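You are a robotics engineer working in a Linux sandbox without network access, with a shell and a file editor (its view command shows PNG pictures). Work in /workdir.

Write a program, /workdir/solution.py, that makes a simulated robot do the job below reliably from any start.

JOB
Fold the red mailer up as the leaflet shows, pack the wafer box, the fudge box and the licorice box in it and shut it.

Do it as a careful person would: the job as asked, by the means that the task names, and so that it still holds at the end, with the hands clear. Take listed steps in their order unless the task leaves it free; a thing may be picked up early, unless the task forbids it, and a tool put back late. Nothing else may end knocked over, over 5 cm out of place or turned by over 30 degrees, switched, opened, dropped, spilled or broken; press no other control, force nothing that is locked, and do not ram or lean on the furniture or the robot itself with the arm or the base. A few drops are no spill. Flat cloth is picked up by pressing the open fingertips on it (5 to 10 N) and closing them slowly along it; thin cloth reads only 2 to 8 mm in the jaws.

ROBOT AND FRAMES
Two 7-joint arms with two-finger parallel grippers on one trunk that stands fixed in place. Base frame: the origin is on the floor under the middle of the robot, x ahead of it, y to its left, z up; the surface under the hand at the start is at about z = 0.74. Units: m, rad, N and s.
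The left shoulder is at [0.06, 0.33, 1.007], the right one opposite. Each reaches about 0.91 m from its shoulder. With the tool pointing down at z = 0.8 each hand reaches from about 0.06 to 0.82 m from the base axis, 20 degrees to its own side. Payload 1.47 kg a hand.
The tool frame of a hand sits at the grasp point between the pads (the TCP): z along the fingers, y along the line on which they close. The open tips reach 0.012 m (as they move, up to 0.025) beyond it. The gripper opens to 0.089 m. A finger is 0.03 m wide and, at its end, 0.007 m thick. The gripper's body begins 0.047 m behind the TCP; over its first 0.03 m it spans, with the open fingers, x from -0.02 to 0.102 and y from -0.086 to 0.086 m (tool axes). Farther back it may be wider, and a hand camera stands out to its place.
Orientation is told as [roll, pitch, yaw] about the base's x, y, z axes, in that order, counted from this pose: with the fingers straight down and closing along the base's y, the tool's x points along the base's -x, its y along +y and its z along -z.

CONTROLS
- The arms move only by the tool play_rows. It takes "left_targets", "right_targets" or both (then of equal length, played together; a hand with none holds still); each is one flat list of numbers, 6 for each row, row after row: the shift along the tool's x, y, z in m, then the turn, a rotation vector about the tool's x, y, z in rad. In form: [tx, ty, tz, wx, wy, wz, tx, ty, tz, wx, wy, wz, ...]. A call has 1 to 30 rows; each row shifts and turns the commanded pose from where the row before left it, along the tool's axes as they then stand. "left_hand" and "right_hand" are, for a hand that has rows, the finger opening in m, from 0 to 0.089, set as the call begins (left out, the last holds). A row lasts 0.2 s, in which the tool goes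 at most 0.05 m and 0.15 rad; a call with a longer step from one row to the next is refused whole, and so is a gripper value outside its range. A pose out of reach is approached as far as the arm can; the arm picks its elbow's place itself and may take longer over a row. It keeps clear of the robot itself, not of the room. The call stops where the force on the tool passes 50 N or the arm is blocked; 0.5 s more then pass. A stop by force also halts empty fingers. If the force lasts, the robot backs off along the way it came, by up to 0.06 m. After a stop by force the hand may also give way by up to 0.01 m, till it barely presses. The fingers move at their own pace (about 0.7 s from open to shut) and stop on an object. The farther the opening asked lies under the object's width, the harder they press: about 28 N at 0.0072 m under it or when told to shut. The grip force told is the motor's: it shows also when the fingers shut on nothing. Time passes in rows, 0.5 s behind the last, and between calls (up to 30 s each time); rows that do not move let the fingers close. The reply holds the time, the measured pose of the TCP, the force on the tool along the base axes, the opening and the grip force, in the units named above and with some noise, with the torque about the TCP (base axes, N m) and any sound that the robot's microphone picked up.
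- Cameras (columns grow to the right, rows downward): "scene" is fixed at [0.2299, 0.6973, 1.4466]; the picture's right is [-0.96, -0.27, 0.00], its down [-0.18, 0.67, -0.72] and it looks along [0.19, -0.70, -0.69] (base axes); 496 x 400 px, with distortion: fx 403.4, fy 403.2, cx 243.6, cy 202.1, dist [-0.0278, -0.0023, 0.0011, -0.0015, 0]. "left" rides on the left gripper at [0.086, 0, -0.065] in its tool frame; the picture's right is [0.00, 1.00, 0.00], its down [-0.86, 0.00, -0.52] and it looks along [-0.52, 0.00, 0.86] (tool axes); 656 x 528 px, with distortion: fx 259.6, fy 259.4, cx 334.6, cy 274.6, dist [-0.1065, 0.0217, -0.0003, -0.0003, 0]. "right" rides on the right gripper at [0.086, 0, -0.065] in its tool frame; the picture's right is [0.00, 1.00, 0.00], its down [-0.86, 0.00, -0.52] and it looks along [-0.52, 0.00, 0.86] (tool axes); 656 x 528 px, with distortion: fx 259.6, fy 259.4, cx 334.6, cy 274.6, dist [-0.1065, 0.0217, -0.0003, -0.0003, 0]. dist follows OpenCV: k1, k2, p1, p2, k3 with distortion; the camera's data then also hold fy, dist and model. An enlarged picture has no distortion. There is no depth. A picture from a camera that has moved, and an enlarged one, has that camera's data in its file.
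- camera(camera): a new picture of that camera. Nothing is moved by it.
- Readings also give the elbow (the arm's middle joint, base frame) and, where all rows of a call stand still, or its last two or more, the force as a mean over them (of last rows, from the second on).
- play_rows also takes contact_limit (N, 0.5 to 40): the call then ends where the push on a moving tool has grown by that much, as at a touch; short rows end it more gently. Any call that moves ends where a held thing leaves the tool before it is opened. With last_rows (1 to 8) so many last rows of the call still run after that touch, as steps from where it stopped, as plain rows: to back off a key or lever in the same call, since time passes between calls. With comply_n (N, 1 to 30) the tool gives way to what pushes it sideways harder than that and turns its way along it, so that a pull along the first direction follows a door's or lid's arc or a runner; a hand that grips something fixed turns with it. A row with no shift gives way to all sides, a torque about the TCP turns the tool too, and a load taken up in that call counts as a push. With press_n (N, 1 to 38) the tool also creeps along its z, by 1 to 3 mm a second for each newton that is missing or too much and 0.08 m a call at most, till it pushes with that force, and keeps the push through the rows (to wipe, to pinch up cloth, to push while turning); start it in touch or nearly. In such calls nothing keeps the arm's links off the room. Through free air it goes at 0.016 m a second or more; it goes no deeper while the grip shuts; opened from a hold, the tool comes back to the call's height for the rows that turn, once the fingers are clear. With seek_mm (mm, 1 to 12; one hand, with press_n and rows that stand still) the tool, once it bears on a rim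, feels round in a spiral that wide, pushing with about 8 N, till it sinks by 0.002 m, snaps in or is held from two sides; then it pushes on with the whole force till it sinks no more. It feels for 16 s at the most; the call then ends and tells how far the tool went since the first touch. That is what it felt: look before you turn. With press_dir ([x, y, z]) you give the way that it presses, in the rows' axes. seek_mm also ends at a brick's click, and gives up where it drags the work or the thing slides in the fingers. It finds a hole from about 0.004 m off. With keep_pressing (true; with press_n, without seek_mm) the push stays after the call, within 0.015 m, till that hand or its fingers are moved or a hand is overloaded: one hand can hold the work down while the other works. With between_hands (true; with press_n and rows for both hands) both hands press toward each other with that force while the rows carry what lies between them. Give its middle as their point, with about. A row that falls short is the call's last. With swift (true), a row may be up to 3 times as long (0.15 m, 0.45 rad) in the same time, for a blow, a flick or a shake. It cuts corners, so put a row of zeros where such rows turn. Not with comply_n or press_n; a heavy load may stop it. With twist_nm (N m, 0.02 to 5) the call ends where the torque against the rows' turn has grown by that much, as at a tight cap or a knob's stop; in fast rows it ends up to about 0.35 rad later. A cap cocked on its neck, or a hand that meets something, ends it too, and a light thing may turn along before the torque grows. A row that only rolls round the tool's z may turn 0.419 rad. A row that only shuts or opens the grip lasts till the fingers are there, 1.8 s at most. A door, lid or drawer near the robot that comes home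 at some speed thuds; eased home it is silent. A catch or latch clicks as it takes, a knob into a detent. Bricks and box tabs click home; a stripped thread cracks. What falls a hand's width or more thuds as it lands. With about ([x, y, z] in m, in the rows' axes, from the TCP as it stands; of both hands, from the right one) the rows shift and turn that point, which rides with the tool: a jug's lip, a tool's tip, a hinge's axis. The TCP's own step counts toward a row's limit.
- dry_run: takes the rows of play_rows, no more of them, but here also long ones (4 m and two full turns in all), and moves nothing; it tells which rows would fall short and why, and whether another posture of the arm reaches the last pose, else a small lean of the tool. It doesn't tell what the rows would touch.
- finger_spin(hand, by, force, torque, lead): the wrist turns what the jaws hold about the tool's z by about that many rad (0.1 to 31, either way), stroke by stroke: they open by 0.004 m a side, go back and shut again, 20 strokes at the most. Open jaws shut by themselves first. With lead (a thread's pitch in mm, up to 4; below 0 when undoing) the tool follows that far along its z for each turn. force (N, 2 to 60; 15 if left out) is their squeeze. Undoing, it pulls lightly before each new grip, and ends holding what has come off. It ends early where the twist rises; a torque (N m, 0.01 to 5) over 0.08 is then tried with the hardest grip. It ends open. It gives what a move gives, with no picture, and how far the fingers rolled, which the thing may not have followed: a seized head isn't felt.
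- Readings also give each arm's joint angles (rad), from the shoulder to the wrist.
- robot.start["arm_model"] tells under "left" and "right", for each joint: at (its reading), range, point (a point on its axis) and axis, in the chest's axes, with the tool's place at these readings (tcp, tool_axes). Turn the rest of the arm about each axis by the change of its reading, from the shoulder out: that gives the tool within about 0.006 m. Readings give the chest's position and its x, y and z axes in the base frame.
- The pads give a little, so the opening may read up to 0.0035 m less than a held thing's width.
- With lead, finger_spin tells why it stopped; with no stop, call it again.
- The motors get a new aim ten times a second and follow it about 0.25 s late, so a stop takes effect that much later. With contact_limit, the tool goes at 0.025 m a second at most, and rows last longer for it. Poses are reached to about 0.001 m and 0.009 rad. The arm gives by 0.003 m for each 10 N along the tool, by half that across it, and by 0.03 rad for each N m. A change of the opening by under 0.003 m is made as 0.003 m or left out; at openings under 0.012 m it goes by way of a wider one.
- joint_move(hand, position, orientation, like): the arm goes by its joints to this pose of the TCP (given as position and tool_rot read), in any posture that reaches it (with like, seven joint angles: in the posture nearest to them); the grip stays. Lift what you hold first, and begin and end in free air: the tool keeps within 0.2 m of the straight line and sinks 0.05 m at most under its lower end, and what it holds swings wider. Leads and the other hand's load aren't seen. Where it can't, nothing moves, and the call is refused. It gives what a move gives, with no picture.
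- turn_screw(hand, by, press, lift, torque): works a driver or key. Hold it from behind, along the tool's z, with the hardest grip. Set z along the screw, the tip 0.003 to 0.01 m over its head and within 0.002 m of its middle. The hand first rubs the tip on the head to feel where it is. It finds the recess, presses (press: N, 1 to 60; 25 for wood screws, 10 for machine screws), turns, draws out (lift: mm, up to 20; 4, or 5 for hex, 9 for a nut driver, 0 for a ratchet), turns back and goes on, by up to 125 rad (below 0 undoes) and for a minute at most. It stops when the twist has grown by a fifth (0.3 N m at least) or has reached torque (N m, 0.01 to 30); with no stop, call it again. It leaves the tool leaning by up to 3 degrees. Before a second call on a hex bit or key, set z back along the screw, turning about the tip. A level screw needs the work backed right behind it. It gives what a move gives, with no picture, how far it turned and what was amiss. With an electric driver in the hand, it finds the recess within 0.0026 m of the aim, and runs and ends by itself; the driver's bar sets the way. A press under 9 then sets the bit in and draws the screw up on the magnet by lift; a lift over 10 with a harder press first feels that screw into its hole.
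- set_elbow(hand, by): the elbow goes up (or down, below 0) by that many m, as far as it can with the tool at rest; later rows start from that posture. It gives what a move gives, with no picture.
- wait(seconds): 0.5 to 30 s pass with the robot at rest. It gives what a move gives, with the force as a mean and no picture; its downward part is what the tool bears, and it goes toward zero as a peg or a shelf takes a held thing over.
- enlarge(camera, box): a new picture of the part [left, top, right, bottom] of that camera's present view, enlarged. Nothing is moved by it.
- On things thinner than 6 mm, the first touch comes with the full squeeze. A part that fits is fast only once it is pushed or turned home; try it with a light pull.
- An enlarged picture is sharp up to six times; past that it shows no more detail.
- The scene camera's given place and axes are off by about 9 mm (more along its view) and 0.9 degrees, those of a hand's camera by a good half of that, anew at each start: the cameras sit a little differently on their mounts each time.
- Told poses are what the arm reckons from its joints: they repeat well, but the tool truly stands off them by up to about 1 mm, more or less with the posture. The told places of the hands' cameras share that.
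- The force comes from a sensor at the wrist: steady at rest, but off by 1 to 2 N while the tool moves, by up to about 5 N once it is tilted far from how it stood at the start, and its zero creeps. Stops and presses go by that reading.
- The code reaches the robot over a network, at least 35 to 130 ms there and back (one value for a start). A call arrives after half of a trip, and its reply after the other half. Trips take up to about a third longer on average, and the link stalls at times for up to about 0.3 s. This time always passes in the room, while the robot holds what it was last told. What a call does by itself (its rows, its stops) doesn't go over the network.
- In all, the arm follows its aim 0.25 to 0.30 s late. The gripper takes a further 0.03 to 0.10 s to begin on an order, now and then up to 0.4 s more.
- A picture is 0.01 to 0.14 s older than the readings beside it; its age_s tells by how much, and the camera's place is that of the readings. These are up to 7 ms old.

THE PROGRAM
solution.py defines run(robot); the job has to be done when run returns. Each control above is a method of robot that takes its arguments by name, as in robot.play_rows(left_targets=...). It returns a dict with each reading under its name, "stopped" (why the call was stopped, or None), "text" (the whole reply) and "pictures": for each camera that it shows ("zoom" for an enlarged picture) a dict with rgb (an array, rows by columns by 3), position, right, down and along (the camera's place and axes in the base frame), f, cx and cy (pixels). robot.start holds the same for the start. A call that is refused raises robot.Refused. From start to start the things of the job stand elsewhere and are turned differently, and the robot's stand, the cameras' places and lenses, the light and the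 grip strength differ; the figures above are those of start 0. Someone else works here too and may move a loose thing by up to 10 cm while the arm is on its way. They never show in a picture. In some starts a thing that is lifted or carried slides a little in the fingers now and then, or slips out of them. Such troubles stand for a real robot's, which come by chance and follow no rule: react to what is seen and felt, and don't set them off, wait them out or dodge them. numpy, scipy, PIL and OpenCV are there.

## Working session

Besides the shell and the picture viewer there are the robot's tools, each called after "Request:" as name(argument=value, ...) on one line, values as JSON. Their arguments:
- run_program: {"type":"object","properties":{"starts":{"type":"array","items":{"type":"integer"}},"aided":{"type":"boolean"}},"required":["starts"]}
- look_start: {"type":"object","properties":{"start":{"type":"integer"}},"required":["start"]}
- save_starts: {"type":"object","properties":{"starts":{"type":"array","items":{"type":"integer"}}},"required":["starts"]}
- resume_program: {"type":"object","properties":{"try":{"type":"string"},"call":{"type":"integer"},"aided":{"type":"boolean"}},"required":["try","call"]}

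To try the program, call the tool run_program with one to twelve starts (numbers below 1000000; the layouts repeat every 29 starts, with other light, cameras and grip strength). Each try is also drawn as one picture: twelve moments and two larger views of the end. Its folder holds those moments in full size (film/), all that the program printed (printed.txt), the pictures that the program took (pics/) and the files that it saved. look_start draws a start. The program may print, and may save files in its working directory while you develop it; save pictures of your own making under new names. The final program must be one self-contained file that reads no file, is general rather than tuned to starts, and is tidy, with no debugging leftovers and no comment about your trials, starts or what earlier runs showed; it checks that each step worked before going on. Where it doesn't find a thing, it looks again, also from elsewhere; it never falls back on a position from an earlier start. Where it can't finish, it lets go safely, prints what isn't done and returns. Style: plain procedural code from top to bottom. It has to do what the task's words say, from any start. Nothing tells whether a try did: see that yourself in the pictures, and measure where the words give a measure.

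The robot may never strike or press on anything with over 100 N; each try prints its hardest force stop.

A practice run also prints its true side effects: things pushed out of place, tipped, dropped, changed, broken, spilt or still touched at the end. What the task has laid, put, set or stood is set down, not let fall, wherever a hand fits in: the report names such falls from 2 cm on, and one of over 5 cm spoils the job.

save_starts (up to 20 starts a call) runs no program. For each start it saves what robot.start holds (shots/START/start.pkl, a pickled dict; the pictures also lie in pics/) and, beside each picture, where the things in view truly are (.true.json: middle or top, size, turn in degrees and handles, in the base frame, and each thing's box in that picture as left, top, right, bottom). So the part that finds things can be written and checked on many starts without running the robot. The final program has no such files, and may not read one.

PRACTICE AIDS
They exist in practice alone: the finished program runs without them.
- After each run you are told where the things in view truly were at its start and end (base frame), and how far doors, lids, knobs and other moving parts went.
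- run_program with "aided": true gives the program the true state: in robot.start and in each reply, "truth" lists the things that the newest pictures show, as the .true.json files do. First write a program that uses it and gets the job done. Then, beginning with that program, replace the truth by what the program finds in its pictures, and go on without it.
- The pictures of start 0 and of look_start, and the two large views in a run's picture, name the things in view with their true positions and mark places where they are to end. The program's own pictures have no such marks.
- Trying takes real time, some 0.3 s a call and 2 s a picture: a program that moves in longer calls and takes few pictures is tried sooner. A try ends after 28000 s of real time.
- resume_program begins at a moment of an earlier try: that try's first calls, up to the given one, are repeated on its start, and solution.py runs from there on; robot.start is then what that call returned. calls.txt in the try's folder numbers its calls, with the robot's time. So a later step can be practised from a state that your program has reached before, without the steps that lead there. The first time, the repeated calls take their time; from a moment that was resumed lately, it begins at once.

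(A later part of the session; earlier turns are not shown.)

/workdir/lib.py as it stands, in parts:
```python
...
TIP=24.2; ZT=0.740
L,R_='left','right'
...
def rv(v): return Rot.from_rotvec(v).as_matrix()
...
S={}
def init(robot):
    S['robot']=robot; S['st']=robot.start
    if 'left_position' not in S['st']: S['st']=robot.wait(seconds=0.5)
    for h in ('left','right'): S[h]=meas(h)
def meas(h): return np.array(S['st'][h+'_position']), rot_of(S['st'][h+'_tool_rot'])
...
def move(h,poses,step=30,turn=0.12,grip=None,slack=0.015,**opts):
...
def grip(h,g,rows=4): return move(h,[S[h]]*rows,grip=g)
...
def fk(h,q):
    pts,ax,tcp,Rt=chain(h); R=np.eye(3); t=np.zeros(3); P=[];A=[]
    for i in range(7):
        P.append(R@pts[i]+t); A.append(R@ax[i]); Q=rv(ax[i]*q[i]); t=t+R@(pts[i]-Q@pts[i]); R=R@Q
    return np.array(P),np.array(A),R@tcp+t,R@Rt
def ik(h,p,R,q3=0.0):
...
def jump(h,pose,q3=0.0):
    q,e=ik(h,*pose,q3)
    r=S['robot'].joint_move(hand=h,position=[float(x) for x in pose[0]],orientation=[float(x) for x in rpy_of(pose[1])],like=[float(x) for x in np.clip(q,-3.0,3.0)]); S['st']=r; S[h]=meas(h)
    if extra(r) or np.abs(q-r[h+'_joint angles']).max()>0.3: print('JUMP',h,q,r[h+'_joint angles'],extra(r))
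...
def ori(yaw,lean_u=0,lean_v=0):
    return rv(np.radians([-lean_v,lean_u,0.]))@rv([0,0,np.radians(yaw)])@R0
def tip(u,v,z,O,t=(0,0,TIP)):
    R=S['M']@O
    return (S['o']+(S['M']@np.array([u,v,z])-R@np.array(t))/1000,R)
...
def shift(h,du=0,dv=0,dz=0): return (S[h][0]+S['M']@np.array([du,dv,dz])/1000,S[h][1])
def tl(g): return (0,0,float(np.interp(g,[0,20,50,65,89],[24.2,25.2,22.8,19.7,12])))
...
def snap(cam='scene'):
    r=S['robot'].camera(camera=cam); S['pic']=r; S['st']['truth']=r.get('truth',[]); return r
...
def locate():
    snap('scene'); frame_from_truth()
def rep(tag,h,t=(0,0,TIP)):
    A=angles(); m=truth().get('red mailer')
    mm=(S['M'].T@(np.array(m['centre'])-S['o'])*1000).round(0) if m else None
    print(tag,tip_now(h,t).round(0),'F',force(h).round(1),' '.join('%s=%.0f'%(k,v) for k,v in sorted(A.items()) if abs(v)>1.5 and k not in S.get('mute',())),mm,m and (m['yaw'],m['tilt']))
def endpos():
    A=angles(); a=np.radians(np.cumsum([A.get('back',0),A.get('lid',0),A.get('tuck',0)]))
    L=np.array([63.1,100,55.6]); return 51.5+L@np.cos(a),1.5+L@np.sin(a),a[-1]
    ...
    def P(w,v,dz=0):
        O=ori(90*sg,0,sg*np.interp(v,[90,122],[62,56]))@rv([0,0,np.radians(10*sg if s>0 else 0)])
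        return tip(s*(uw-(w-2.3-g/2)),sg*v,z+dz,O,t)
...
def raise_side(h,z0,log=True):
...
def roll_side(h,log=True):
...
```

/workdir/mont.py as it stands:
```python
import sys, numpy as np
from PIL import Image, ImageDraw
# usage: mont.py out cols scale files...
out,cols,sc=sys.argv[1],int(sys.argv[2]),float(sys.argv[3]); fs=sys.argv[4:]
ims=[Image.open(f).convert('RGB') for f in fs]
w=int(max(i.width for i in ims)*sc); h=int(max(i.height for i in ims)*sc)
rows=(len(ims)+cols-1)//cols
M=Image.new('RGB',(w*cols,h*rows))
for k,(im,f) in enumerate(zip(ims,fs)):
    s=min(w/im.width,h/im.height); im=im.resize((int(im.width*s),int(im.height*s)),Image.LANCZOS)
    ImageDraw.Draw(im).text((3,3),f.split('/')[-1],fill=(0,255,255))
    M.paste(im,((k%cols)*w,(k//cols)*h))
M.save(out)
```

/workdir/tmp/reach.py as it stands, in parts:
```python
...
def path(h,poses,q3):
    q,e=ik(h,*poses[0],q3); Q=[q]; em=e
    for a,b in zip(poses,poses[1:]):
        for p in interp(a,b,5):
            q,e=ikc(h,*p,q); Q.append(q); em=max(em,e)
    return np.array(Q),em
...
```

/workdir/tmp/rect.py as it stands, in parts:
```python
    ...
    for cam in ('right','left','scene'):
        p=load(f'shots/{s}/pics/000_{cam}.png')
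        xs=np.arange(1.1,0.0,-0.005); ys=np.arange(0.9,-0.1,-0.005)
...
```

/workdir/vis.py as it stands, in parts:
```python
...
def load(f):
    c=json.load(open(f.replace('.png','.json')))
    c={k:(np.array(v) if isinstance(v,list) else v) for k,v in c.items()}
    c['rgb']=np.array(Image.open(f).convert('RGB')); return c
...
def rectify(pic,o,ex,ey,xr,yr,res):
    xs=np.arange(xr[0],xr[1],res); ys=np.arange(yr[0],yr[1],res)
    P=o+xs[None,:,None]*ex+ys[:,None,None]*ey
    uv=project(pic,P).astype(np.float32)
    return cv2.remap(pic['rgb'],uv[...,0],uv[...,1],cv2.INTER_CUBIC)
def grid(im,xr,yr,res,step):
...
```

View /workdir/tmp/m.png

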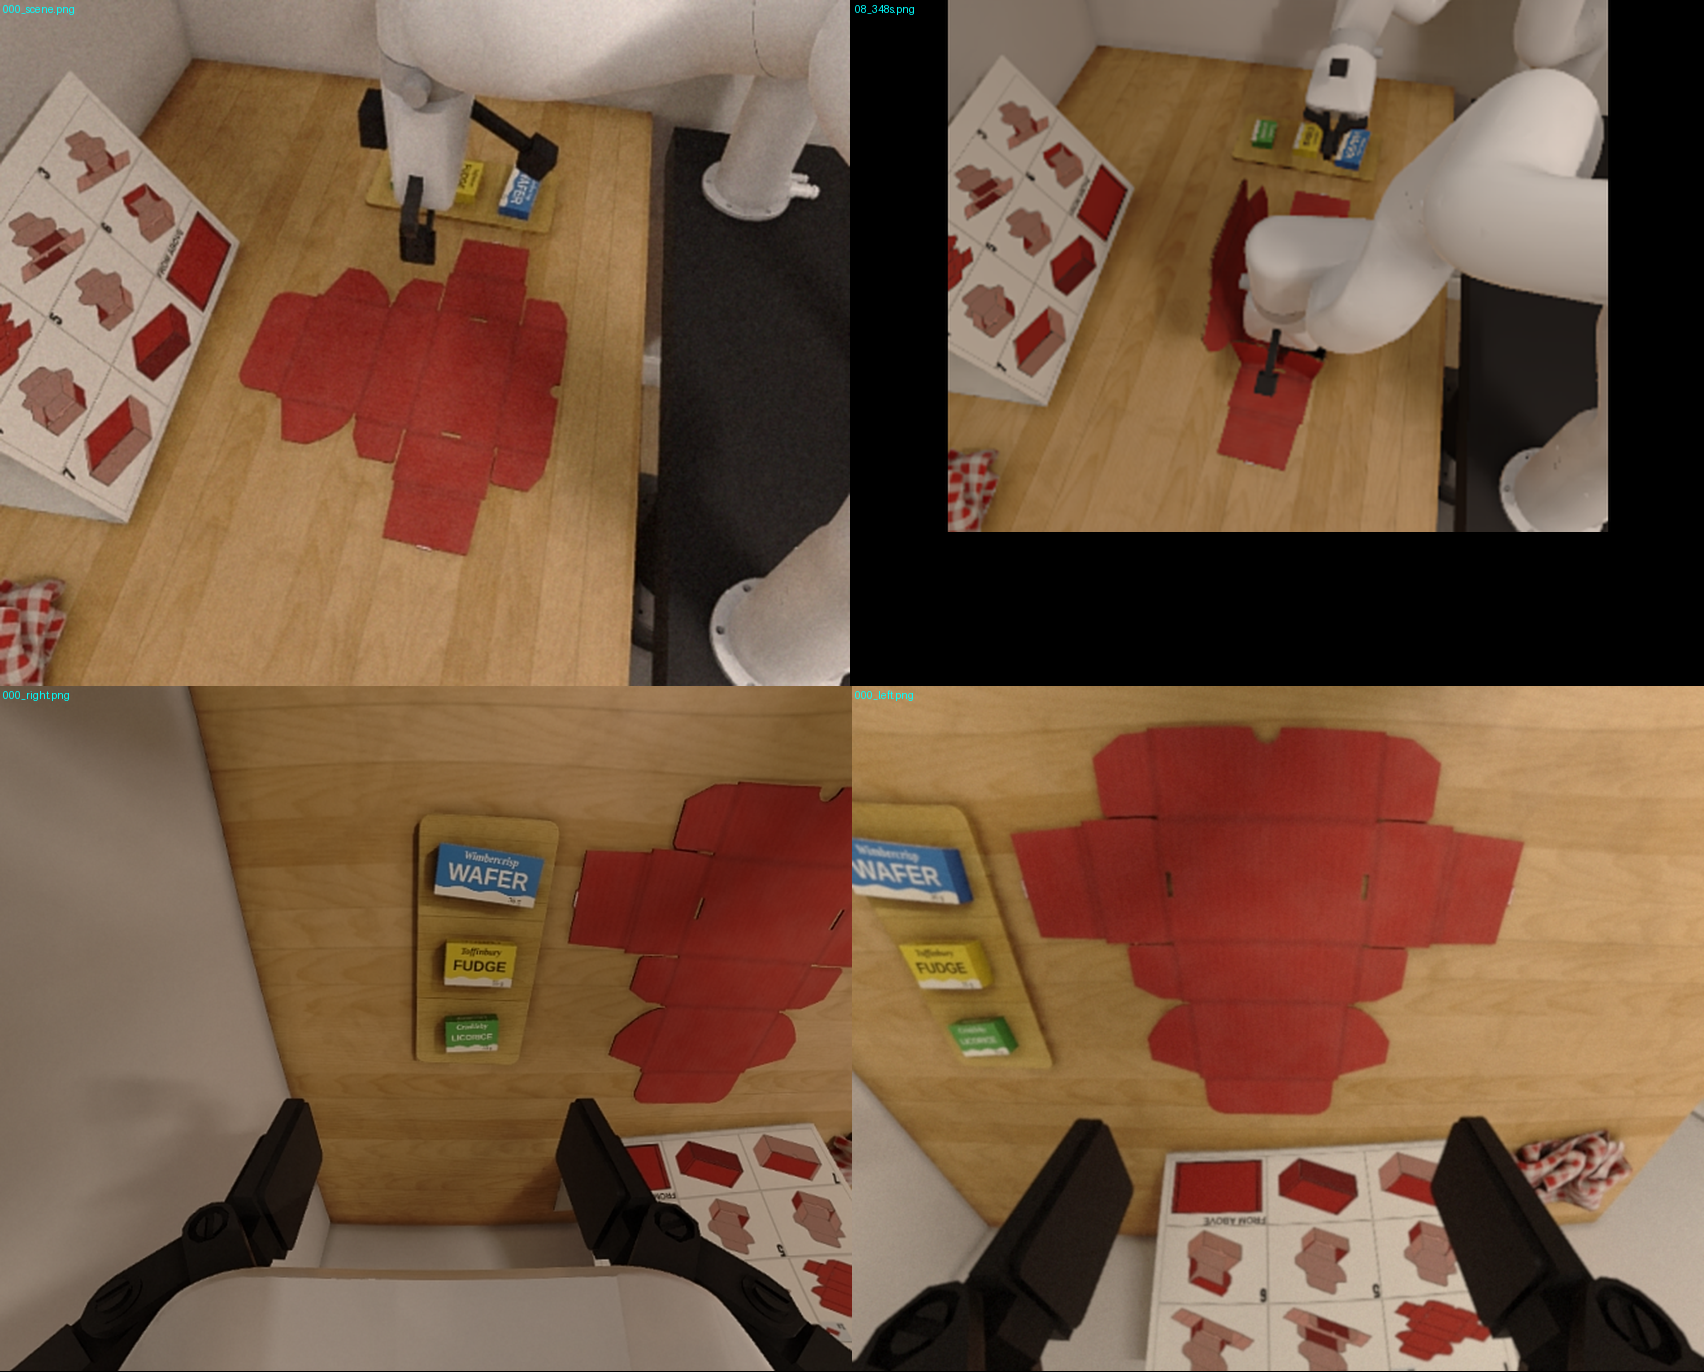

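```bash
cd /workdir && cat > tmp/wall.py <<'E'
import sys; sys.path.insert(0,'/workdir')
from vis import *
from PIL import Image
tiles=[]
for s in range(29):
    row=[]
    for cam in ('right','scene'):
        p=load(f'shots/{s}/pics/000_{cam}.png')
        im=rectify(p,np.array([0,0,.74]),np.array([0,1.,0]),np.array([1.,0,0]),(-0.9,-0.2),(0.3,0.7),0.004)
        im=grid(im,(-0.9,-0.2),(0.3,0.7),0.004,0.1); row.append(im)
    t=np.vstack(row); cv2.putText(t,str(s),(140,30),0,0.5,(255,255,255),1); tiles.append(t)
tiles.append(tiles[0]*0)
Image.fromarray(np.vstack([np.hstack(tiles[i:i+6]) for i in range(0,30,6)])).resize((1575,1500)).save('tmp/m.png')
E
python3 tmp/wall.py; python3 - <<'E'
import sys; sys.path.insert(0,'/workdir')
from lib import *
S['o']=np.array([.427,.131,.74]); S['M']=rv([0,0,np.radians(-2.8)])
for l,v,z in((0,-226,1),(36,-217,26),(56,-205,45),(62,-150,95)):
    for q3 in (-0.6,0,0.6):
        p,R=tip(0,v,z,ori(-90,0,-l),(15.4,0,TIP)); q,e=ik('right',p,R,q3); P=fk('right',q)[0]
        print(l,q3,q,'elbow',P[3],'wrist',P[5],P[6])
E
```

```text
0 -0.6 [ 1.19  0.28 -0.6   2.43  0.33  0.5  -1.21] elbow [ 0.13 -0.23  1.28] wrist [ 0.34 -0.13  1.01] [ 0.42 -0.11  0.92]
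0 0 [ 0.55  0.22  0.    2.44  0.    0.48 -0.97] elbow [ 0.16 -0.27  1.28] wrist [ 0.35 -0.15  1.01] [ 0.42 -0.11  0.92]
0 0.6 [-0.08  0.28  0.6   2.43 -0.33  0.5  -0.73] elbow [ 0.18 -0.31  1.28] wrist [ 0.36 -0.16  1.01] [ 0.42 -0.11  0.92]
36 -0.6 [ 0.97  0.22 -0.6   2.52  1.43  0.69 -2.39] elbow [ 0.14 -0.26  1.28] wrist [ 0.36 -0.21  1.01] [ 0.41 -0.2   0.9 ]
36 0 [ 0.38  0.18  0.    2.52  1.35  0.58 -2.36] elbow [ 0.16 -0.29  1.29] wrist [ 0.36 -0.21  1.01] [ 0.41 -0.2   0.9 ]
36 0.6 [-0.21  0.22  0.6   2.53  1.26  0.47 -2.32] elbow [ 0.17 -0.32  1.28] wrist [ 0.35 -0.21  1.01] [ 0.41 -0.2   0.9 ]
56 -0.6 [ 0.79  0.33 -0.6   2.51  1.64  1.1  -2.7 ] elbow [ 0.18 -0.25  1.27] wrist [ 0.38 -0.27  0.98] [ 0.41 -0.23  0.87]
56 0 [ 0.2   0.27  0.    2.51  1.56  0.93 -2.71] elbow [ 0.19 -0.3   1.27] wrist [ 0.38 -0.27  0.98] [ 0.41 -0.23  0.87]
56 0.6 [-0.39  0.33  0.6   2.51  1.48  0.77 -2.7 ] elbow [ 0.2  -0.35  1.27] wrist [ 0.37 -0.27  0.98] [ 0.41 -0.23  0.87]
62 -0.6 [ 0.89  0.24 -0.6   2.5   1.71  1.11 -2.62] elbow [ 0.15 -0.26  1.28] wrist [ 0.37 -0.23  1.01] [ 0.41 -0.18  0.9 ]
62 0 [ 0.3   0.2   0.    2.5   1.66  0.98 -2.64] elbow [ 0.17 -0.3   1.28] wrist [ 0.37 -0.23  1.01] [ 0.41 -0.18  0.9 ]
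62 0.6 [-0.28  0.24  0.6   2.49  1.61  0.86 -2.64] elbow [ 0.18 -0.33  1.28] wrist [ 0.37 -0.23  1.01] [ 0.41 -0.18  0.9 ]
```

View /workdir/tmp/m.png

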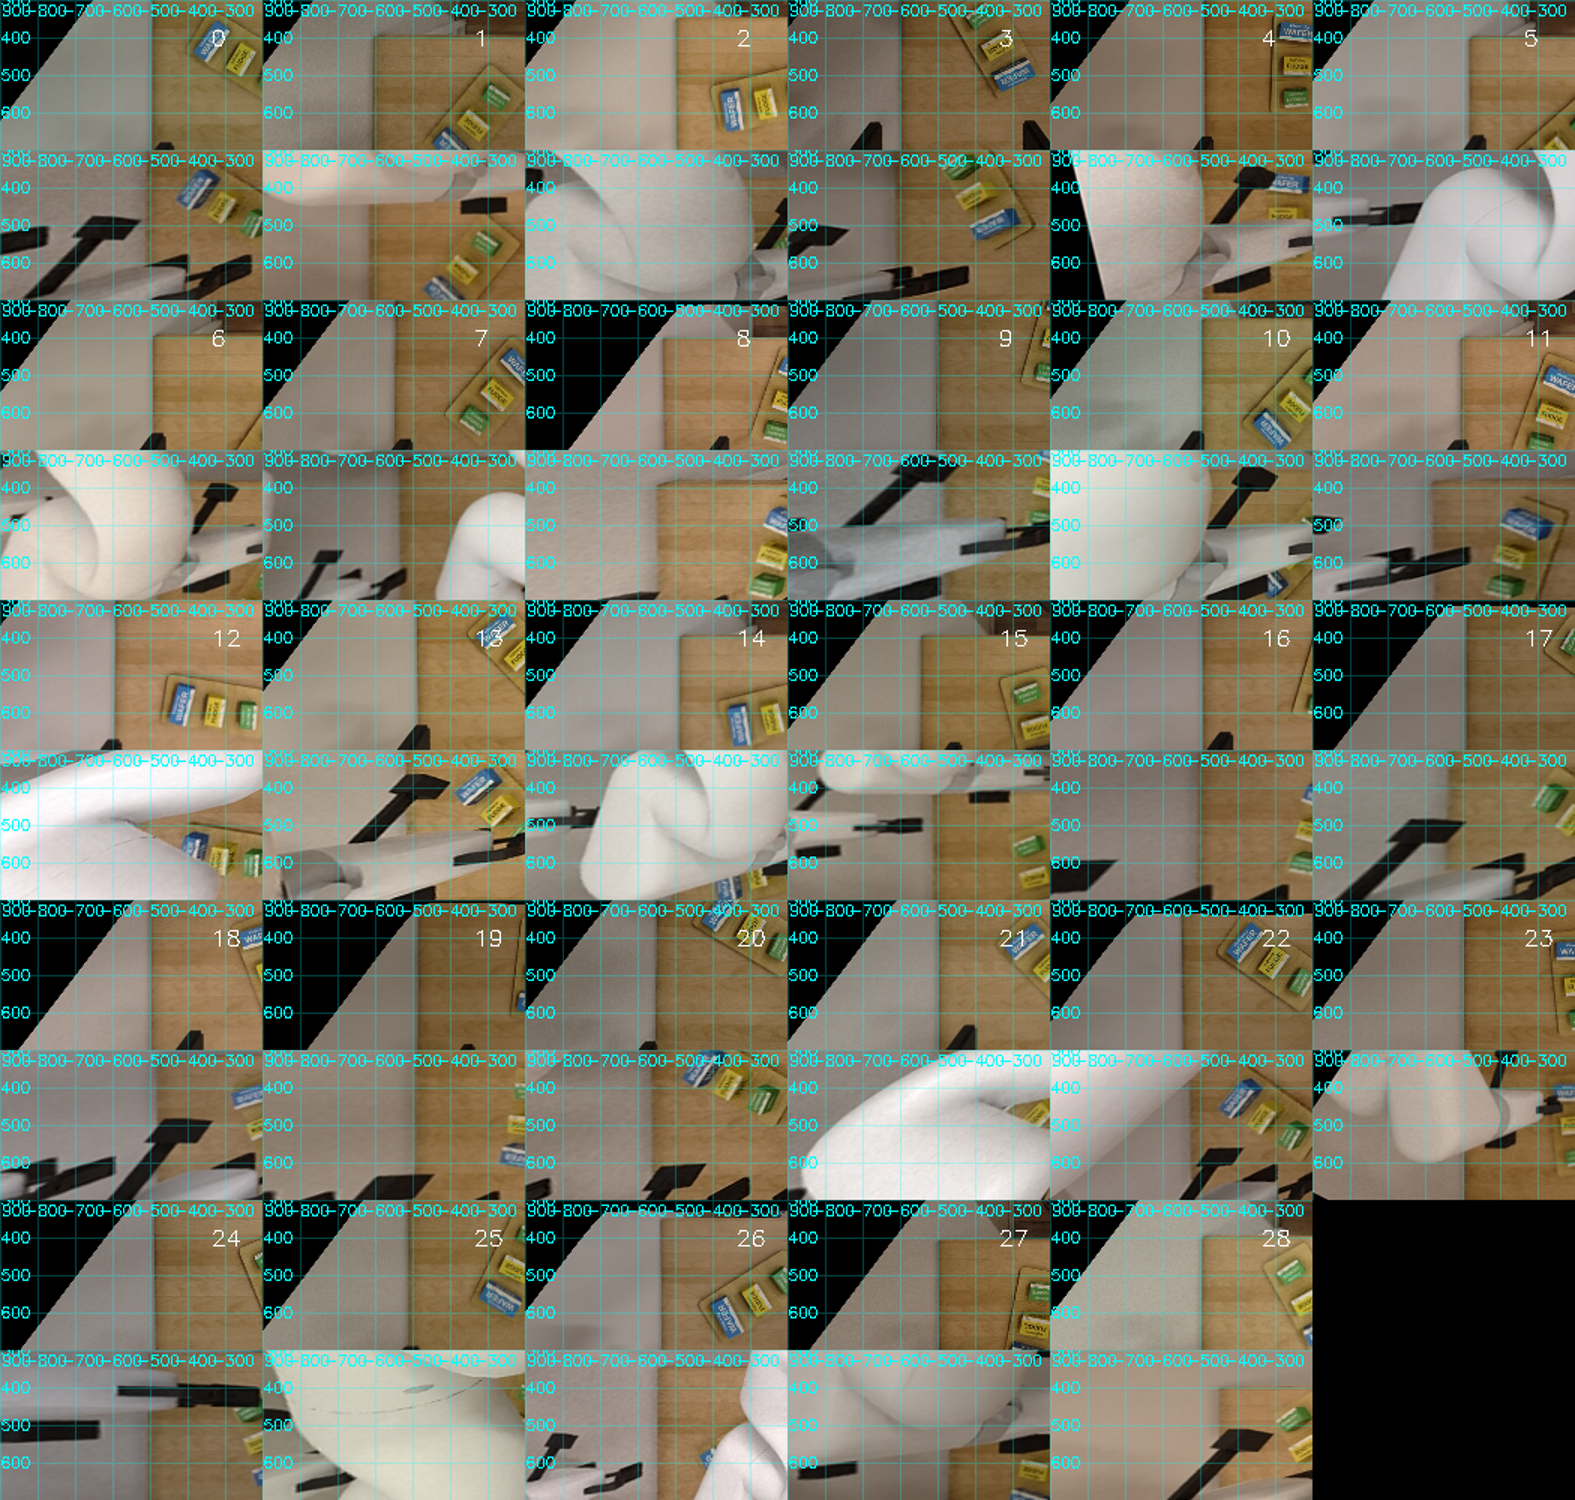

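```bash
cd /workdir && cat > e1.py <<'E'
def post(h): print(h,np.array(S['st'][h+'_joint angles']),np.array(S['st'][h+'_elbow']),fk(h,S['st'][h+'_joint angles'])[0][[3,5]].ravel())
def run(robot):
    init(robot); locate(); post(R_); post(L)
    snap('left')
E
cat lib.py e1.py > solution.py
```

```text
(no output)
```

Request:
resume_program(try="051_start4", call=144, aided=true)

```text
start 4: the program ran to its end; ended at 339 s after 2 calls; force stops 0; side effects: treat box is still touched; treat box right inner is still touched; picture: runs/052_start4/film.png
truly, at the start (base frame, m): red mailer middle [0.41, 0.077, 0.741], turned -91.0 degrees; wafer box middle [0.384, -0.244, 0.758], turned 83.0 degrees; red mailer inside top [0.414, 0.077, 0.743], turned -91.0 degrees; fudge box middle [0.469, -0.247, 0.759], turned 88.0 degrees; licorice box middle [0.554, -0.25, 0.758], turned 93.0 degrees; red mailer back wall middle [0.493, 0.075, 0.741], turned to -0.0 degrees (shut 90.0, open 0.0); treat board middle [0.469, -0.247, 0.744], turned 88.0 degrees; red mailer left back ear middle [0.495, 0.187, 0.741], turned to 0.0 degrees (shut 90.0, open 0.0); red mailer left outer wall middle [0.413, 0.202, 0.741], turned to -0.0 degrees (shut 90.0, open 0.0); red mailer lid middle [0.575, 0.073, 0.741], turned to -0.0 degrees (shut 90.0, open 0.0); red mailer front wall middle [0.328, 0.079, 0.741], turned to 0.0 degrees (shut 90.0, open 0.0); red mailer right back ear middle [0.489, -0.038, 0.741], turned to 0.0 degrees (shut 90.0, open 0.0); red mailer right outer wall middle [0.407, -0.048, 0.741], turned to -0.0 degrees (shut 90.0, open 0.0); red mailer left wall top middle [0.414, 0.237, 0.741], turned to -0.0 degrees (shut 90.0, open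 0.0); red mailer left lid wing middle [0.577, 0.178, 0.741], turned to 0.0 degrees (shut 90.0, open 0.0); red mailer left front ear middle [0.331, 0.191, 0.741], turned to -0.0 degrees (shut 90.0, open 0.0)
truly, at the end (base frame, m): red mailer middle [0.427, 0.132, 0.741], turned -93.0 degrees; wafer box middle [0.384, -0.244, 0.758], turned 83.0 degrees; red mailer inside top [0.431, 0.132, 0.743], turned -93.0 degrees; fudge box middle [0.469, -0.247, 0.759], turned 88.0 degrees; licorice box middle [0.554, -0.25, 0.758], turned 93.0 degrees; red mailer left front ear middle [0.394, 0.219, 0.776], turned to 101.9 degrees (shut 90.0, open 0.0); red mailer left back ear middle [0.467, 0.218, 0.776], turned to 96.7 degrees (shut 90.0, open 0.0); red mailer right inner wall middle [0.418, -0.058, 0.763], turned to 6.4 degrees (shut 90.0, open 0.0); red mailer front wall middle [0.369, 0.135, 0.772], turned to 77.0 degrees (shut 90.0, open 0.0); red mailer left outer wall middle [0.433, 0.257, 0.742], turned to 0.6 degrees (shut 90.0, open 0.0); red mailer back wall middle [0.485, 0.13, 0.772], turned to 77.7 degrees (shut 90.0, open 0.0); red mailer right wall top middle [0.42, -0.027, 0.75], turned to 9.2 degrees (shut 90.0, open 0.0); red mailer left wall top middle [0.435, 0.292, 0.742], turned to -0.2 degrees (shut 90.0, open 0.0); red mailer right outer wall middle [0.421, 0.008, 0.745], turned to 7.2 degrees (shut 90.0, open 0.0); red mailer lid middle [0.503, 0.129, 0.852], turned to -0.6 degrees (shut 90.0, open 0.0); red mailer left lid wing middle [0.508, 0.234, 0.852], turned to -0.1 degrees (shut 90.0, open 0.0)
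truly, parts that move: red mailer back wall turns from 90 (shut) to 0 (open) degrees: -0 at the start, -0 to 77.8 on the way, 77.7 at the end; red mailer left back ear turns from 90 (shut) to 0 (open) degrees: 0 at the start, 0 to 96.7 on the way, 96.7 at the end; red mailer left outer wall turns from 90 (shut) to 0 (open) degrees: -0 at the start, -0 to 0.6 on the way, 0.6 at the end; red mailer lid turns from 90 (shut) to 0 (open) degrees: -0 at the start, -0.6 to -0 on the way, -0.6 at the end; red mailer front wall turns from 90 (shut) to 0 (open) degrees: 0 at the start, 0 to 77 on the way, 77 at the end; red mailer right back ear turns from 90 (shut) to 0 (open) degrees: 0 at the start, 0 to 0 on the way, 0 at the end; red mailer right outer wall turns from 90 (shut) to 0 (open) degrees: -0 at the start, -0 to 7.2 on the way, 7.2 at the end; red mailer left wall top turns from 90 (shut) to 0 (open) degrees: -0 at the start, -0.2 to -0 on the way, -0.2 at the end
frame 0.427 0.132 -2.7
right [-0.58  0.31  0.96  2.54  1.17  0.39 -2.29] [ 0.18 -0.36  1.28] [ 0.18 -0.36  1.28  0.35 -0.22  1.  ]
left [0.07 0.14 0.27 2.57 0.31 0.39 1.56] [0.15 0.31 1.29] [0.15 0.31 1.29 0.35 0.23 1.01]
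```

```bash
cd /workdir && python3 - <<'E'
s=open('lib.py').read()
s=s.replace("def endpos():","def post(h): print(h,np.array(S['st'][h+'_joint angles']),np.array(S['st'][h+'_elbow']))\ndef endpos():")
open('lib.py','w').write(s)
E
cat > e1.py <<'E'
def run(robot):
    init(robot); locate(); post(R_); S['mute']=('Lbe','Lfe')
    jump(R_,shift(R_,dz=15),-0.7); post(R_)
    raise_side(R_,0.5); post(R_); snap(R_)
    roll_side(R_); post(R_)
E
cat lib.py e1.py > solution.py
```

```text
(no output)
```

Request:
resume_program(try="050_start4", call=139, aided=true)

```text
start 4: the program ran to its end; ended at 379 s after 23 calls; force stops 0; side effects: treat box is still touched; picture: runs/053_start4/film.png
truly, at the start (base frame, m): red mailer middle [0.41, 0.077, 0.741], turned -91.0 degrees; wafer box middle [0.384, -0.244, 0.758], turned 83.0 degrees; red mailer inside top [0.414, 0.077, 0.743], turned -91.0 degrees; fudge box middle [0.469, -0.247, 0.759], turned 88.0 degrees; licorice box middle [0.554, -0.25, 0.758], turned 93.0 degrees; red mailer back wall middle [0.493, 0.075, 0.741], turned to -0.0 degrees (shut 90.0, open 0.0); treat board middle [0.469, -0.247, 0.744], turned 88.0 degrees; red mailer left back ear middle [0.495, 0.187, 0.741], turned to 0.0 degrees (shut 90.0, open 0.0); red mailer left outer wall middle [0.413, 0.202, 0.741], turned to -0.0 degrees (shut 90.0, open 0.0); red mailer lid middle [0.575, 0.073, 0.741], turned to -0.0 degrees (shut 90.0, open 0.0); red mailer front wall middle [0.328, 0.079, 0.741], turned to 0.0 degrees (shut 90.0, open 0.0); red mailer right back ear middle [0.489, -0.038, 0.741], turned to 0.0 degrees (shut 90.0, open 0.0); red mailer right outer wall middle [0.407, -0.048, 0.741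], turned to -0.0 degrees (shut 90.0, open 0.0); red mailer left wall top middle [0.414, 0.237, 0.741], turned to -0.0 degrees (shut 90.0, open 0.0); red mailer left lid wing middle [0.577, 0.178, 0.741], turned to 0.0 degrees (shut 90.0, open 0.0); red mailer left front ear middle [0.331, 0.191, 0.741], turned to -0.0 degrees (shut 90.0, open 0.0)
truly, at the end (base frame, m): red mailer middle [0.428, 0.131, 0.741], turned -93.0 degrees; wafer box middle [0.384, -0.244, 0.758], turned 83.0 degrees; red mailer inside top [0.432, 0.131, 0.743], turned -93.0 degrees; fudge box middle [0.469, -0.247, 0.759], turned 88.0 degrees; licorice box middle [0.554, -0.25, 0.758], turned 93.0 degrees; red mailer left front ear middle [0.395, 0.218, 0.776], turned to 101.9 degrees (shut 90.0, open 0.0); red mailer left back ear middle [0.468, 0.217, 0.776], turned to 96.7 degrees (shut 90.0, open 0.0); red mailer front wall middle [0.369, 0.134, 0.772], turned to 77.1 degrees (shut 90.0, open 0.0); red mailer left outer wall middle [0.434, 0.256, 0.742], turned to 0.0 degrees (shut 90.0, open 0.0); red mailer right inner wall middle [0.423, 0.028, 0.813], turned to 62.6 degrees (shut 90.0, open 0.0); red mailer back wall middle [0.486, 0.128, 0.772], turned to 77.5 degrees (shut 90.0, open 0.0); red mailer right front ear middle [0.387, 0.042, 0.776], turned to 86.8 degrees (shut 90.0, open 0.0); red mailer right wall top middle [0.421, 0.001, 0.796], turned to 36.1 degrees (shut 90.0, open 0.0); red mailer left wall top middle [0.435, 0.291, 0.742], turned to -0.2 degrees (shut 90.0, open 0.0); red mailer right outer wall middle [0.422, 0.019, 0.767], turned to 53.5 degrees (shut 90.0, open 0.0); red mailer right lid wing middle [0.499, 0.023, 0.852], turned to 1.0 degrees (shut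 90.0, open 0.0)
truly, parts that move: red mailer back wall turns from 90 (shut) to 0 (open) degrees: -0 at the start, -0 to 77.8 on the way, 77.5 at the end; red mailer left back ear turns from 90 (shut) to 0 (open) degrees: 0 at the start, 0 to 96.7 on the way, 96.7 at the end; red mailer left outer wall turns from 90 (shut) to 0 (open) degrees: -0 at the start, -0 to -0 on the way, 0 at the end; red mailer lid turns from 90 (shut) to 0 (open) degrees: -0 at the start, -0.6 to -0 on the way, -0.6 at the end; red mailer front wall turns from 90 (shut) to 0 (open) degrees: 0 at the start, 0 to 77.1 on the way, 77.1 at the end; red mailer right back ear turns from 90 (shut) to 0 (open) degrees: 0 at the start, 0 to 118.6 on the way, 89.3 at the end; red mailer right outer wall turns from 90 (shut) to 0 (open) degrees: -0 at the start, -0 to 95 on the way, 53.5 at the end; red mailer left wall top turns from 90 (shut) to 0 (open) degrees: -0 at the start, -0.2 to -0 on the way, -0.2 at the end
frame 0.427 0.131 -2.8
right [ 0.14  0.1   0.39  2.45 -0.09  0.61 -0.93] [ 0.13 -0.3   1.29]
right [ 1.18  0.07 -0.64  2.44  0.05  0.65 -1.03] [ 0.11 -0.28  1.3 ]
r0 132.7
a11 [   1. -217.   26.] F [ 1.5 -0.4 -1.5] Rinner=6 Router=6 Rtop=9 back=78 front=77 [0. 0. 1.] (-93.0, 0)
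a35 [   1. -187.   67.] F [ 2.4 -0.9 -2.8] Rbe=95 Rinner=9 Router=25 Rtop=13 back=78 front=77 [0. 0. 1.] (-93.0, 0)
a105 [ -0. -66. 108.] F [ 2.  -3.5 -0.6] Rbe=115 Rfe=112 Rinner=10 Router=95 Rtop=16 back=78 front=77 [0. 0. 1.] (-93.0, 0)
side rest [   1. -215.  140.] F [ 2.4 -0.3 -1.8] Rfe=96 Rinner=3 Rtop=6 back=78 front=77 [0. 0. 1.] (-93.0, 0)
right [ 0.4   0.02 -0.3   2.57  1.42  1.09 -2.51] [ 0.12 -0.32  1.3 ]
[0.588, -0.265, 0.068, 2.623, -0.616, 0.499, 1.211]
g64 64.0 0 [  5. -98. 109.] F [ 0.2 -1.7 -0.8] Rbe=109 Rfe=107 Rinner=14 Router=94 Rtop=20 back=77 front=77 [1. 0. 1.] (-93.0, 0)
g64 64.8 1 [  5. -76.  60.] F [ 0.3 -0.6  1.6] Rbe=108 Rfe=108 Rinner=37 Router=94 Rtop=70 back=77 front=77 [1. 0. 1.] (-93.0, 0)
g52 52.2 1 [  5. -71.  50.] F [-0.2 -0.1  1.2] Rbe=107 Rfe=107 Rinner=52 Router=94 Rtop=68 back=77 front=77 [1. 0. 1.] (-93.0, 0)
g44 44.0 1 [  5. -74.  40.] F [0.4 0.6 1.1] Rbe=103 Rfe=103 Rinner=69 Router=93 Rtop=66 back=77 front=77 [1. 0. 1.] (-93.0, 0)
g30 30.3 1 [  5. -81.  31.] F [-0.7  1.4  0.5] Rbe=95 Rfe=95 Rinner=94 Router=91 Rtop=61 back=77 front=76 [1. 0. 1.] (-93.0, 0)
g18 19.6 3 [  6. -85.  28.] F [0.7 3.7 2.4] Rbe=90 Rfe=90 Rinner=106 Router=90 Rtop=60 back=77 front=76 [1. 0. 1.] (-93.0, 0)
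g8 13.7 14 [  5. -88.  27.] F [-0.3  4.2  1.6] Rbe=89 Rfe=89 Rinner=115 Router=90 Rtop=60 back=77 front=77 [1. 0. 1.] (-93.0, 0)
open [  5. -88.  28.] F [ 0.3  1.4 -0.2] Rbe=89 Rfe=89 Rinner=109 Router=90 Rtop=55 back=78 front=77 [1. 0. 1.] (-93.0, 0)
away [-34. -90. 116.] F [ 0.1 -0.1 -1.1] Rfe=87 Rinner=63 Router=54 Rtop=36 back=78 front=77 [1. 0. 1.] (-93.0, 0)
right [ 0.73  0.08  0.25  2.31 -0.75  0.64  1.61] [ 0.11 -0.27  1.29]
```

```bash
cd /workdir && tail -14 runs/053_start4/calls.txt; ls runs/053_start4/pics; python3 mont.py tmp/m.png 3 0.9 runs/053_start4/pics/*right.png
```

```text
149 353.3 s camera
150 358.3 s joint_move
151 363.0 s play_rows
152 365.1 s play_rows
153 366.5 s play_rows
154 367.9 s play_rows
155 369.6 s play_rows
156 370.6 s play_rows
157 372.0 s play_rows
158 373.5 s play_rows
159 373.6 s camera
160 376.1 s play_rows
161 378.4 s play_rows
162 378.5 s camera
179_right.json
179_right.png
180_scene.json
180_scene.png
190_right.json
190_right.png
201_right.json
201_right.png
204_right.json
204_right.png
```

View /workdir/tmp/m.png

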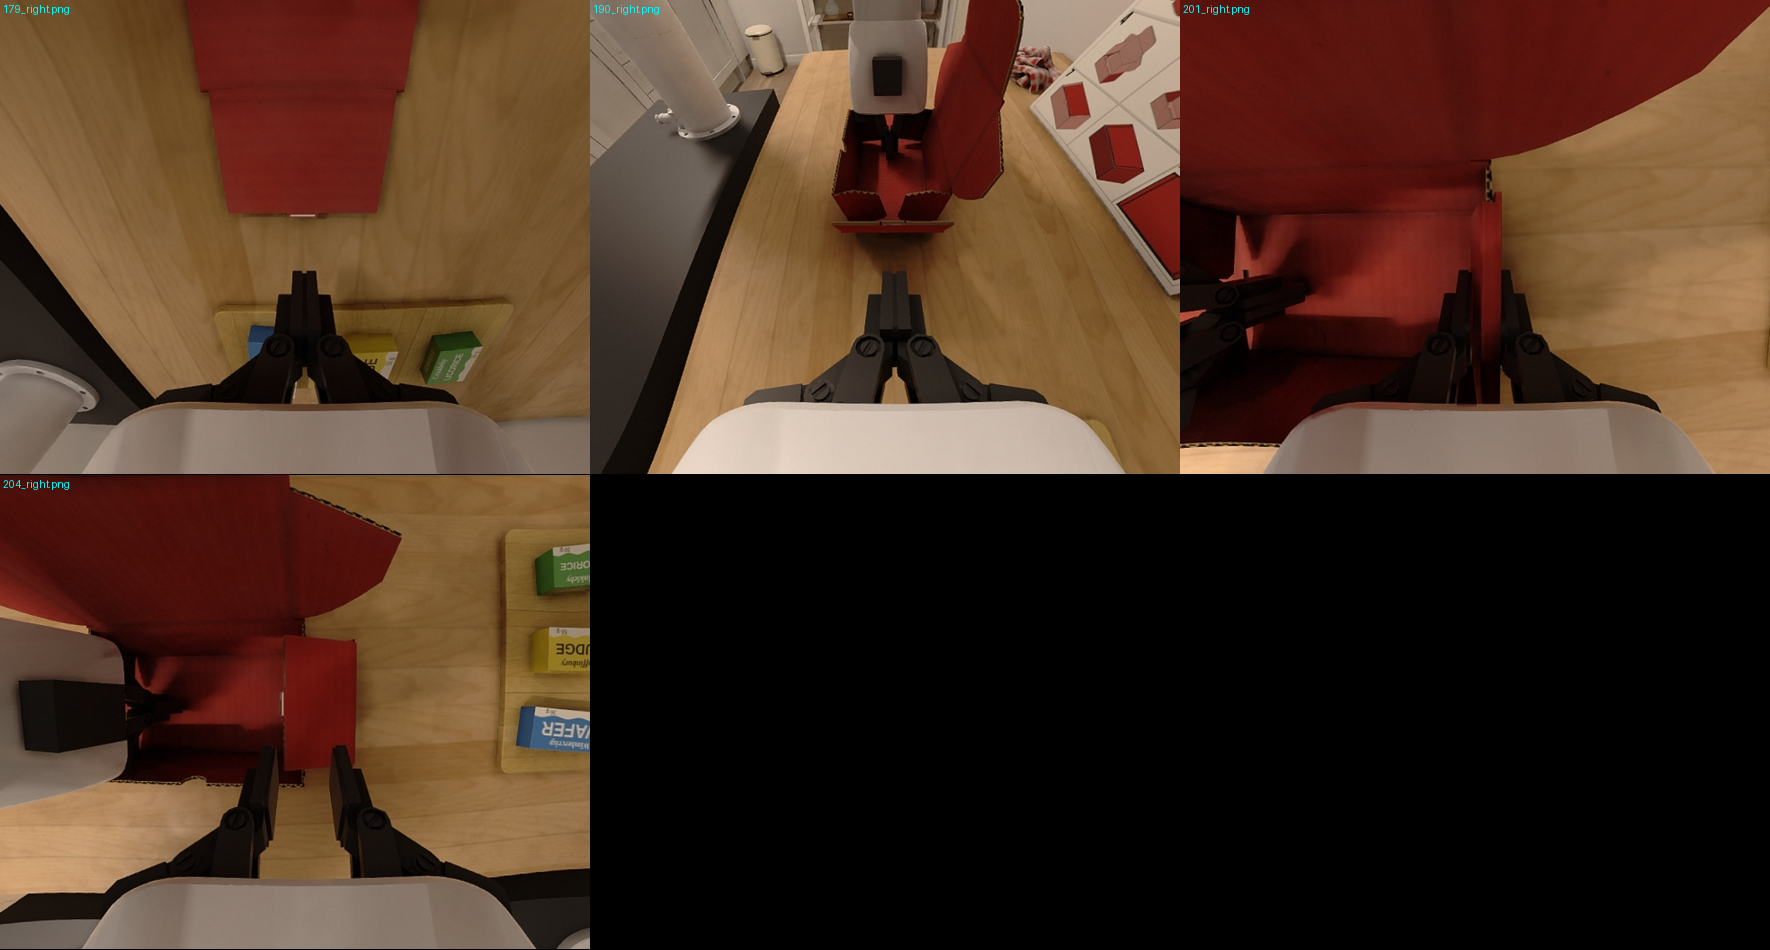

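```bash
cd /workdir && cat > e1.py <<'E'
def run(robot):
    init(robot); locate(); S['mute']=('Lbe','Lfe'); h=R_
    S[h]=meas(h)
    for g in (4,0):
        grip(h,g,6); rep('g%d %.1f %.0f'%(g,S['st'][h+'_gripper_width']*1000,S['st'][h+'_gripper_force']),h)
    for dv in (-2,-2):
        move(h,[shift(h,dv=dv)]); rep('dv',h)
    for dz in (-2,-2,-2):
        move(h,[shift(h,dz=dz)]); rep('dz %.1f'%(S['st'][h+'_gripper_width']*1000),h)
    snap(h); grip(h,30); rep('open',h); move(h,[shift(h,du=-40,dz=90)]); snap(h); rep('away',h)
E
cat lib.py e1.py > solution.py
```

```text
(no output)
```

Request:
resume_program(try="053_start4", call=158, aided=true)

```text
start 4: the program ran to its end; ended at 386 s after 12 calls; force stops 0; side effects: treat box is still touched; picture: runs/054_start4/film.png
truly, at the start (base frame, m): red mailer middle [0.41, 0.077, 0.741], turned -91.0 degrees; wafer box middle [0.384, -0.244, 0.758], turned 83.0 degrees; red mailer inside top [0.414, 0.077, 0.743], turned -91.0 degrees; fudge box middle [0.469, -0.247, 0.759], turned 88.0 degrees; licorice box middle [0.554, -0.25, 0.758], turned 93.0 degrees; red mailer back wall middle [0.493, 0.075, 0.741], turned to -0.0 degrees (shut 90.0, open 0.0); treat board middle [0.469, -0.247, 0.744], turned 88.0 degrees; red mailer left back ear middle [0.495, 0.187, 0.741], turned to 0.0 degrees (shut 90.0, open 0.0); red mailer left outer wall middle [0.413, 0.202, 0.741], turned to -0.0 degrees (shut 90.0, open 0.0); red mailer lid middle [0.575, 0.073, 0.741], turned to -0.0 degrees (shut 90.0, open 0.0); red mailer front wall middle [0.328, 0.079, 0.741], turned to 0.0 degrees (shut 90.0, open 0.0); red mailer right back ear middle [0.489, -0.038, 0.741], turned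 to 0.0 degrees (shut 90.0, open 0.0); red mailer right outer wall middle [0.407, -0.048, 0.741], turned to -0.0 degrees (shut 90.0, open 0.0); red mailer left wall top middle [0.414, 0.237, 0.741], turned to -0.0 degrees (shut 90.0, open 0.0); red mailer left lid wing middle [0.577, 0.178, 0.741], turned to 0.0 degrees (shut 90.0, open 0.0); red mailer left front ear middle [0.331, 0.191, 0.741], turned to -0.0 degrees (shut 90.0, open 0.0)
truly, at the end (base frame, m): red mailer middle [0.428, 0.131, 0.741], turned -93.0 degrees; wafer box middle [0.384, -0.244, 0.758], turned 83.0 degrees; red mailer inside top [0.432, 0.131, 0.743], turned -93.0 degrees; fudge box middle [0.469, -0.247, 0.759], turned 88.0 degrees; licorice box middle [0.554, -0.25, 0.758], turned 93.0 degrees; red mailer left front ear middle [0.396, 0.218, 0.775], turned to 101.9 degrees (shut 90.0, open 0.0); red mailer left back ear middle [0.467, 0.217, 0.775], turned to 96.7 degrees (shut 90.0, open 0.0); red mailer front wall middle [0.37, 0.134, 0.772], turned to 78.2 degrees (shut 90.0, open 0.0); red mailer left outer wall middle [0.434, 0.256, 0.742], turned to 0.0 degrees (shut 90.0, open 0.0); red mailer right inner wall middle [0.423, 0.029, 0.809], turned to 72.0 degrees (shut 90.0, open 0.0); red mailer back wall middle [0.485, 0.128, 0.773], turned to 78.4 degrees (shut 90.0, open 0.0); red mailer right wall top middle [0.421, 0.001, 0.796], turned to 35.2 degrees (shut 90.0, open 0.0); red mailer right front ear middle [0.388, 0.042, 0.776], turned to 87.3 degrees (shut 90.0, open 0.0); red mailer left wall top middle [0.436, 0.291, 0.742], turned to -0.2 degrees (shut 90.0, open 0.0); red mailer right outer wall middle [0.422, 0.019, 0.767], turned to 53.5 degrees (shut 90.0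, open 0.0); red mailer right lid wing middle [0.497, 0.023, 0.852], turned to 1.0 degrees (shut 90.0, open 0.0)
truly, parts that move: red mailer back wall turns from 90 (shut) to 0 (open) degrees: -0 at the start, -0 to 78.4 on the way, 78.4 at the end; red mailer left back ear turns from 90 (shut) to 0 (open) degrees: 0 at the start, 0 to 96.7 on the way, 96.7 at the end; red mailer left outer wall turns from 90 (shut) to 0 (open) degrees: -0 at the start, -0 to -0 on the way, 0 at the end; red mailer lid turns from 90 (shut) to 0 (open) degrees: -0 at the start, -0.6 to -0 on the way, -0.6 at the end; red mailer front wall turns from 90 (shut) to 0 (open) degrees: 0 at the start, 0 to 78.2 on the way, 78.2 at the end; red mailer right back ear turns from 90 (shut) to 0 (open) degrees: 0 at the start, 0 to 118.6 on the way, 89.5 at the end; red mailer right outer wall turns from 90 (shut) to 0 (open) degrees: -0 at the start, -0 to 95 on the way, 53.5 at the end; red mailer left wall top turns from 90 (shut) to 0 (open) degrees: -0 at the start, -0.2 to -0 on the way, -0.2 at the end
frame 0.428 0.131 -2.8
g4 9.6 14 [  4. -90.  27.] F [1.1 1.  1.2] Rbe=90 Rfe=90 Rinner=122 Router=90 Rtop=58 back=78 front=77 [0. 0. 1.] (-93.0, 0)
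g0 9.2 25 [  4. -90.  27.] F [1.6 0.6 1.3] Rbe=90 Rfe=90 Rinner=122 Router=90 Rtop=58 back=78 front=77 [0. 0. 1.] (-93.0, 0)
dv [  4. -90.  27.] F [1.6 4.  0.1] Rbe=90 Rfe=90 Rinner=122 Router=90 Rtop=58 back=78 front=78 [0. 0. 1.] (-93.0, 0)
dv [  4. -90.  27.] F [ 3.3  7.5 -1. ] Rbe=90 Rfe=90 Rinner=122 Router=90 Rtop=58 back=78 front=78 [0. 0. 1.] (-93.0, 0)
dz 9.2 [  4. -90.  27.] F [2.3 6.3 2. ] Rbe=90 Rfe=90 Rinner=122 Router=90 Rtop=58 back=78 front=78 [0. 0. 1.] (-93.0, 0)
dz 9.2 [  4. -90.  27.] F [1.1 4.4 6.7] Rbe=90 Rfe=90 Rinner=121 Router=90 Rtop=58 back=78 front=78 [0. 0. 1.] (-93.0, 0)
dz 9.2 [  4. -90.  27.] F [ 0.   3.1 10. ] Rbe=90 Rfe=90 Rinner=121 Router=90 Rtop=58 back=78 front=78 [0. 0. 1.] (-93.0, 0)
open [  4. -90.  27.] F [-0.6  0.6 -0.9] Rbe=90 Rfe=90 Rinner=116 Router=90 Rtop=50 back=78 front=78 [0. 0. 1.] (-93.0, 0)
away [-36. -94. 110.] F [ 0.1 -0.2 -1.3] Rfe=87 Rinner=72 Router=54 Rtop=35 back=78 front=78 [0. 0. 1.] (-93.0, 0)
```

```bash
cd /workdir && cat > e1.py <<'E'
def W(h): return '%.1f %.0f'%(S['st'][h+'_gripper_width']*1000,S['st'][h+'_gripper_force'])
def run(robot):
    init(robot); locate(); S['mute']=('Lbe','Lfe'); h=R_; sg=-1; O=ori(180,-27,0)
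    P=lambda u,v,z:tip(u,sg*v,z,O,tl(15))
    move(h,[P(14,89,24)]*3,grip=15); rep('in '+W(h),h)
    move(h,[P(14,89,9)],step=1,contact_limit=6); rep('touch '+W(h),h)
    e=[float(x) for x in O.T@[0,0,-1]]
    for n in (12,20,28,35):
        move(h,[S[h]]*8,press_n=n,press_dir=e); rep('n%d '%n+W(h),h)
    move(h,[S[h]]*6,press_n=30,press_dir=e,grip=6); rep('shut '+W(h),h)
    snap(h); grip(h,30); rep('open',h); move(h,[shift(h,du=-40,dz=90)],slack=.04); snap(h); rep('away',h)
E
cat lib.py e1.py > solution.py
```

```text
(no output)
```

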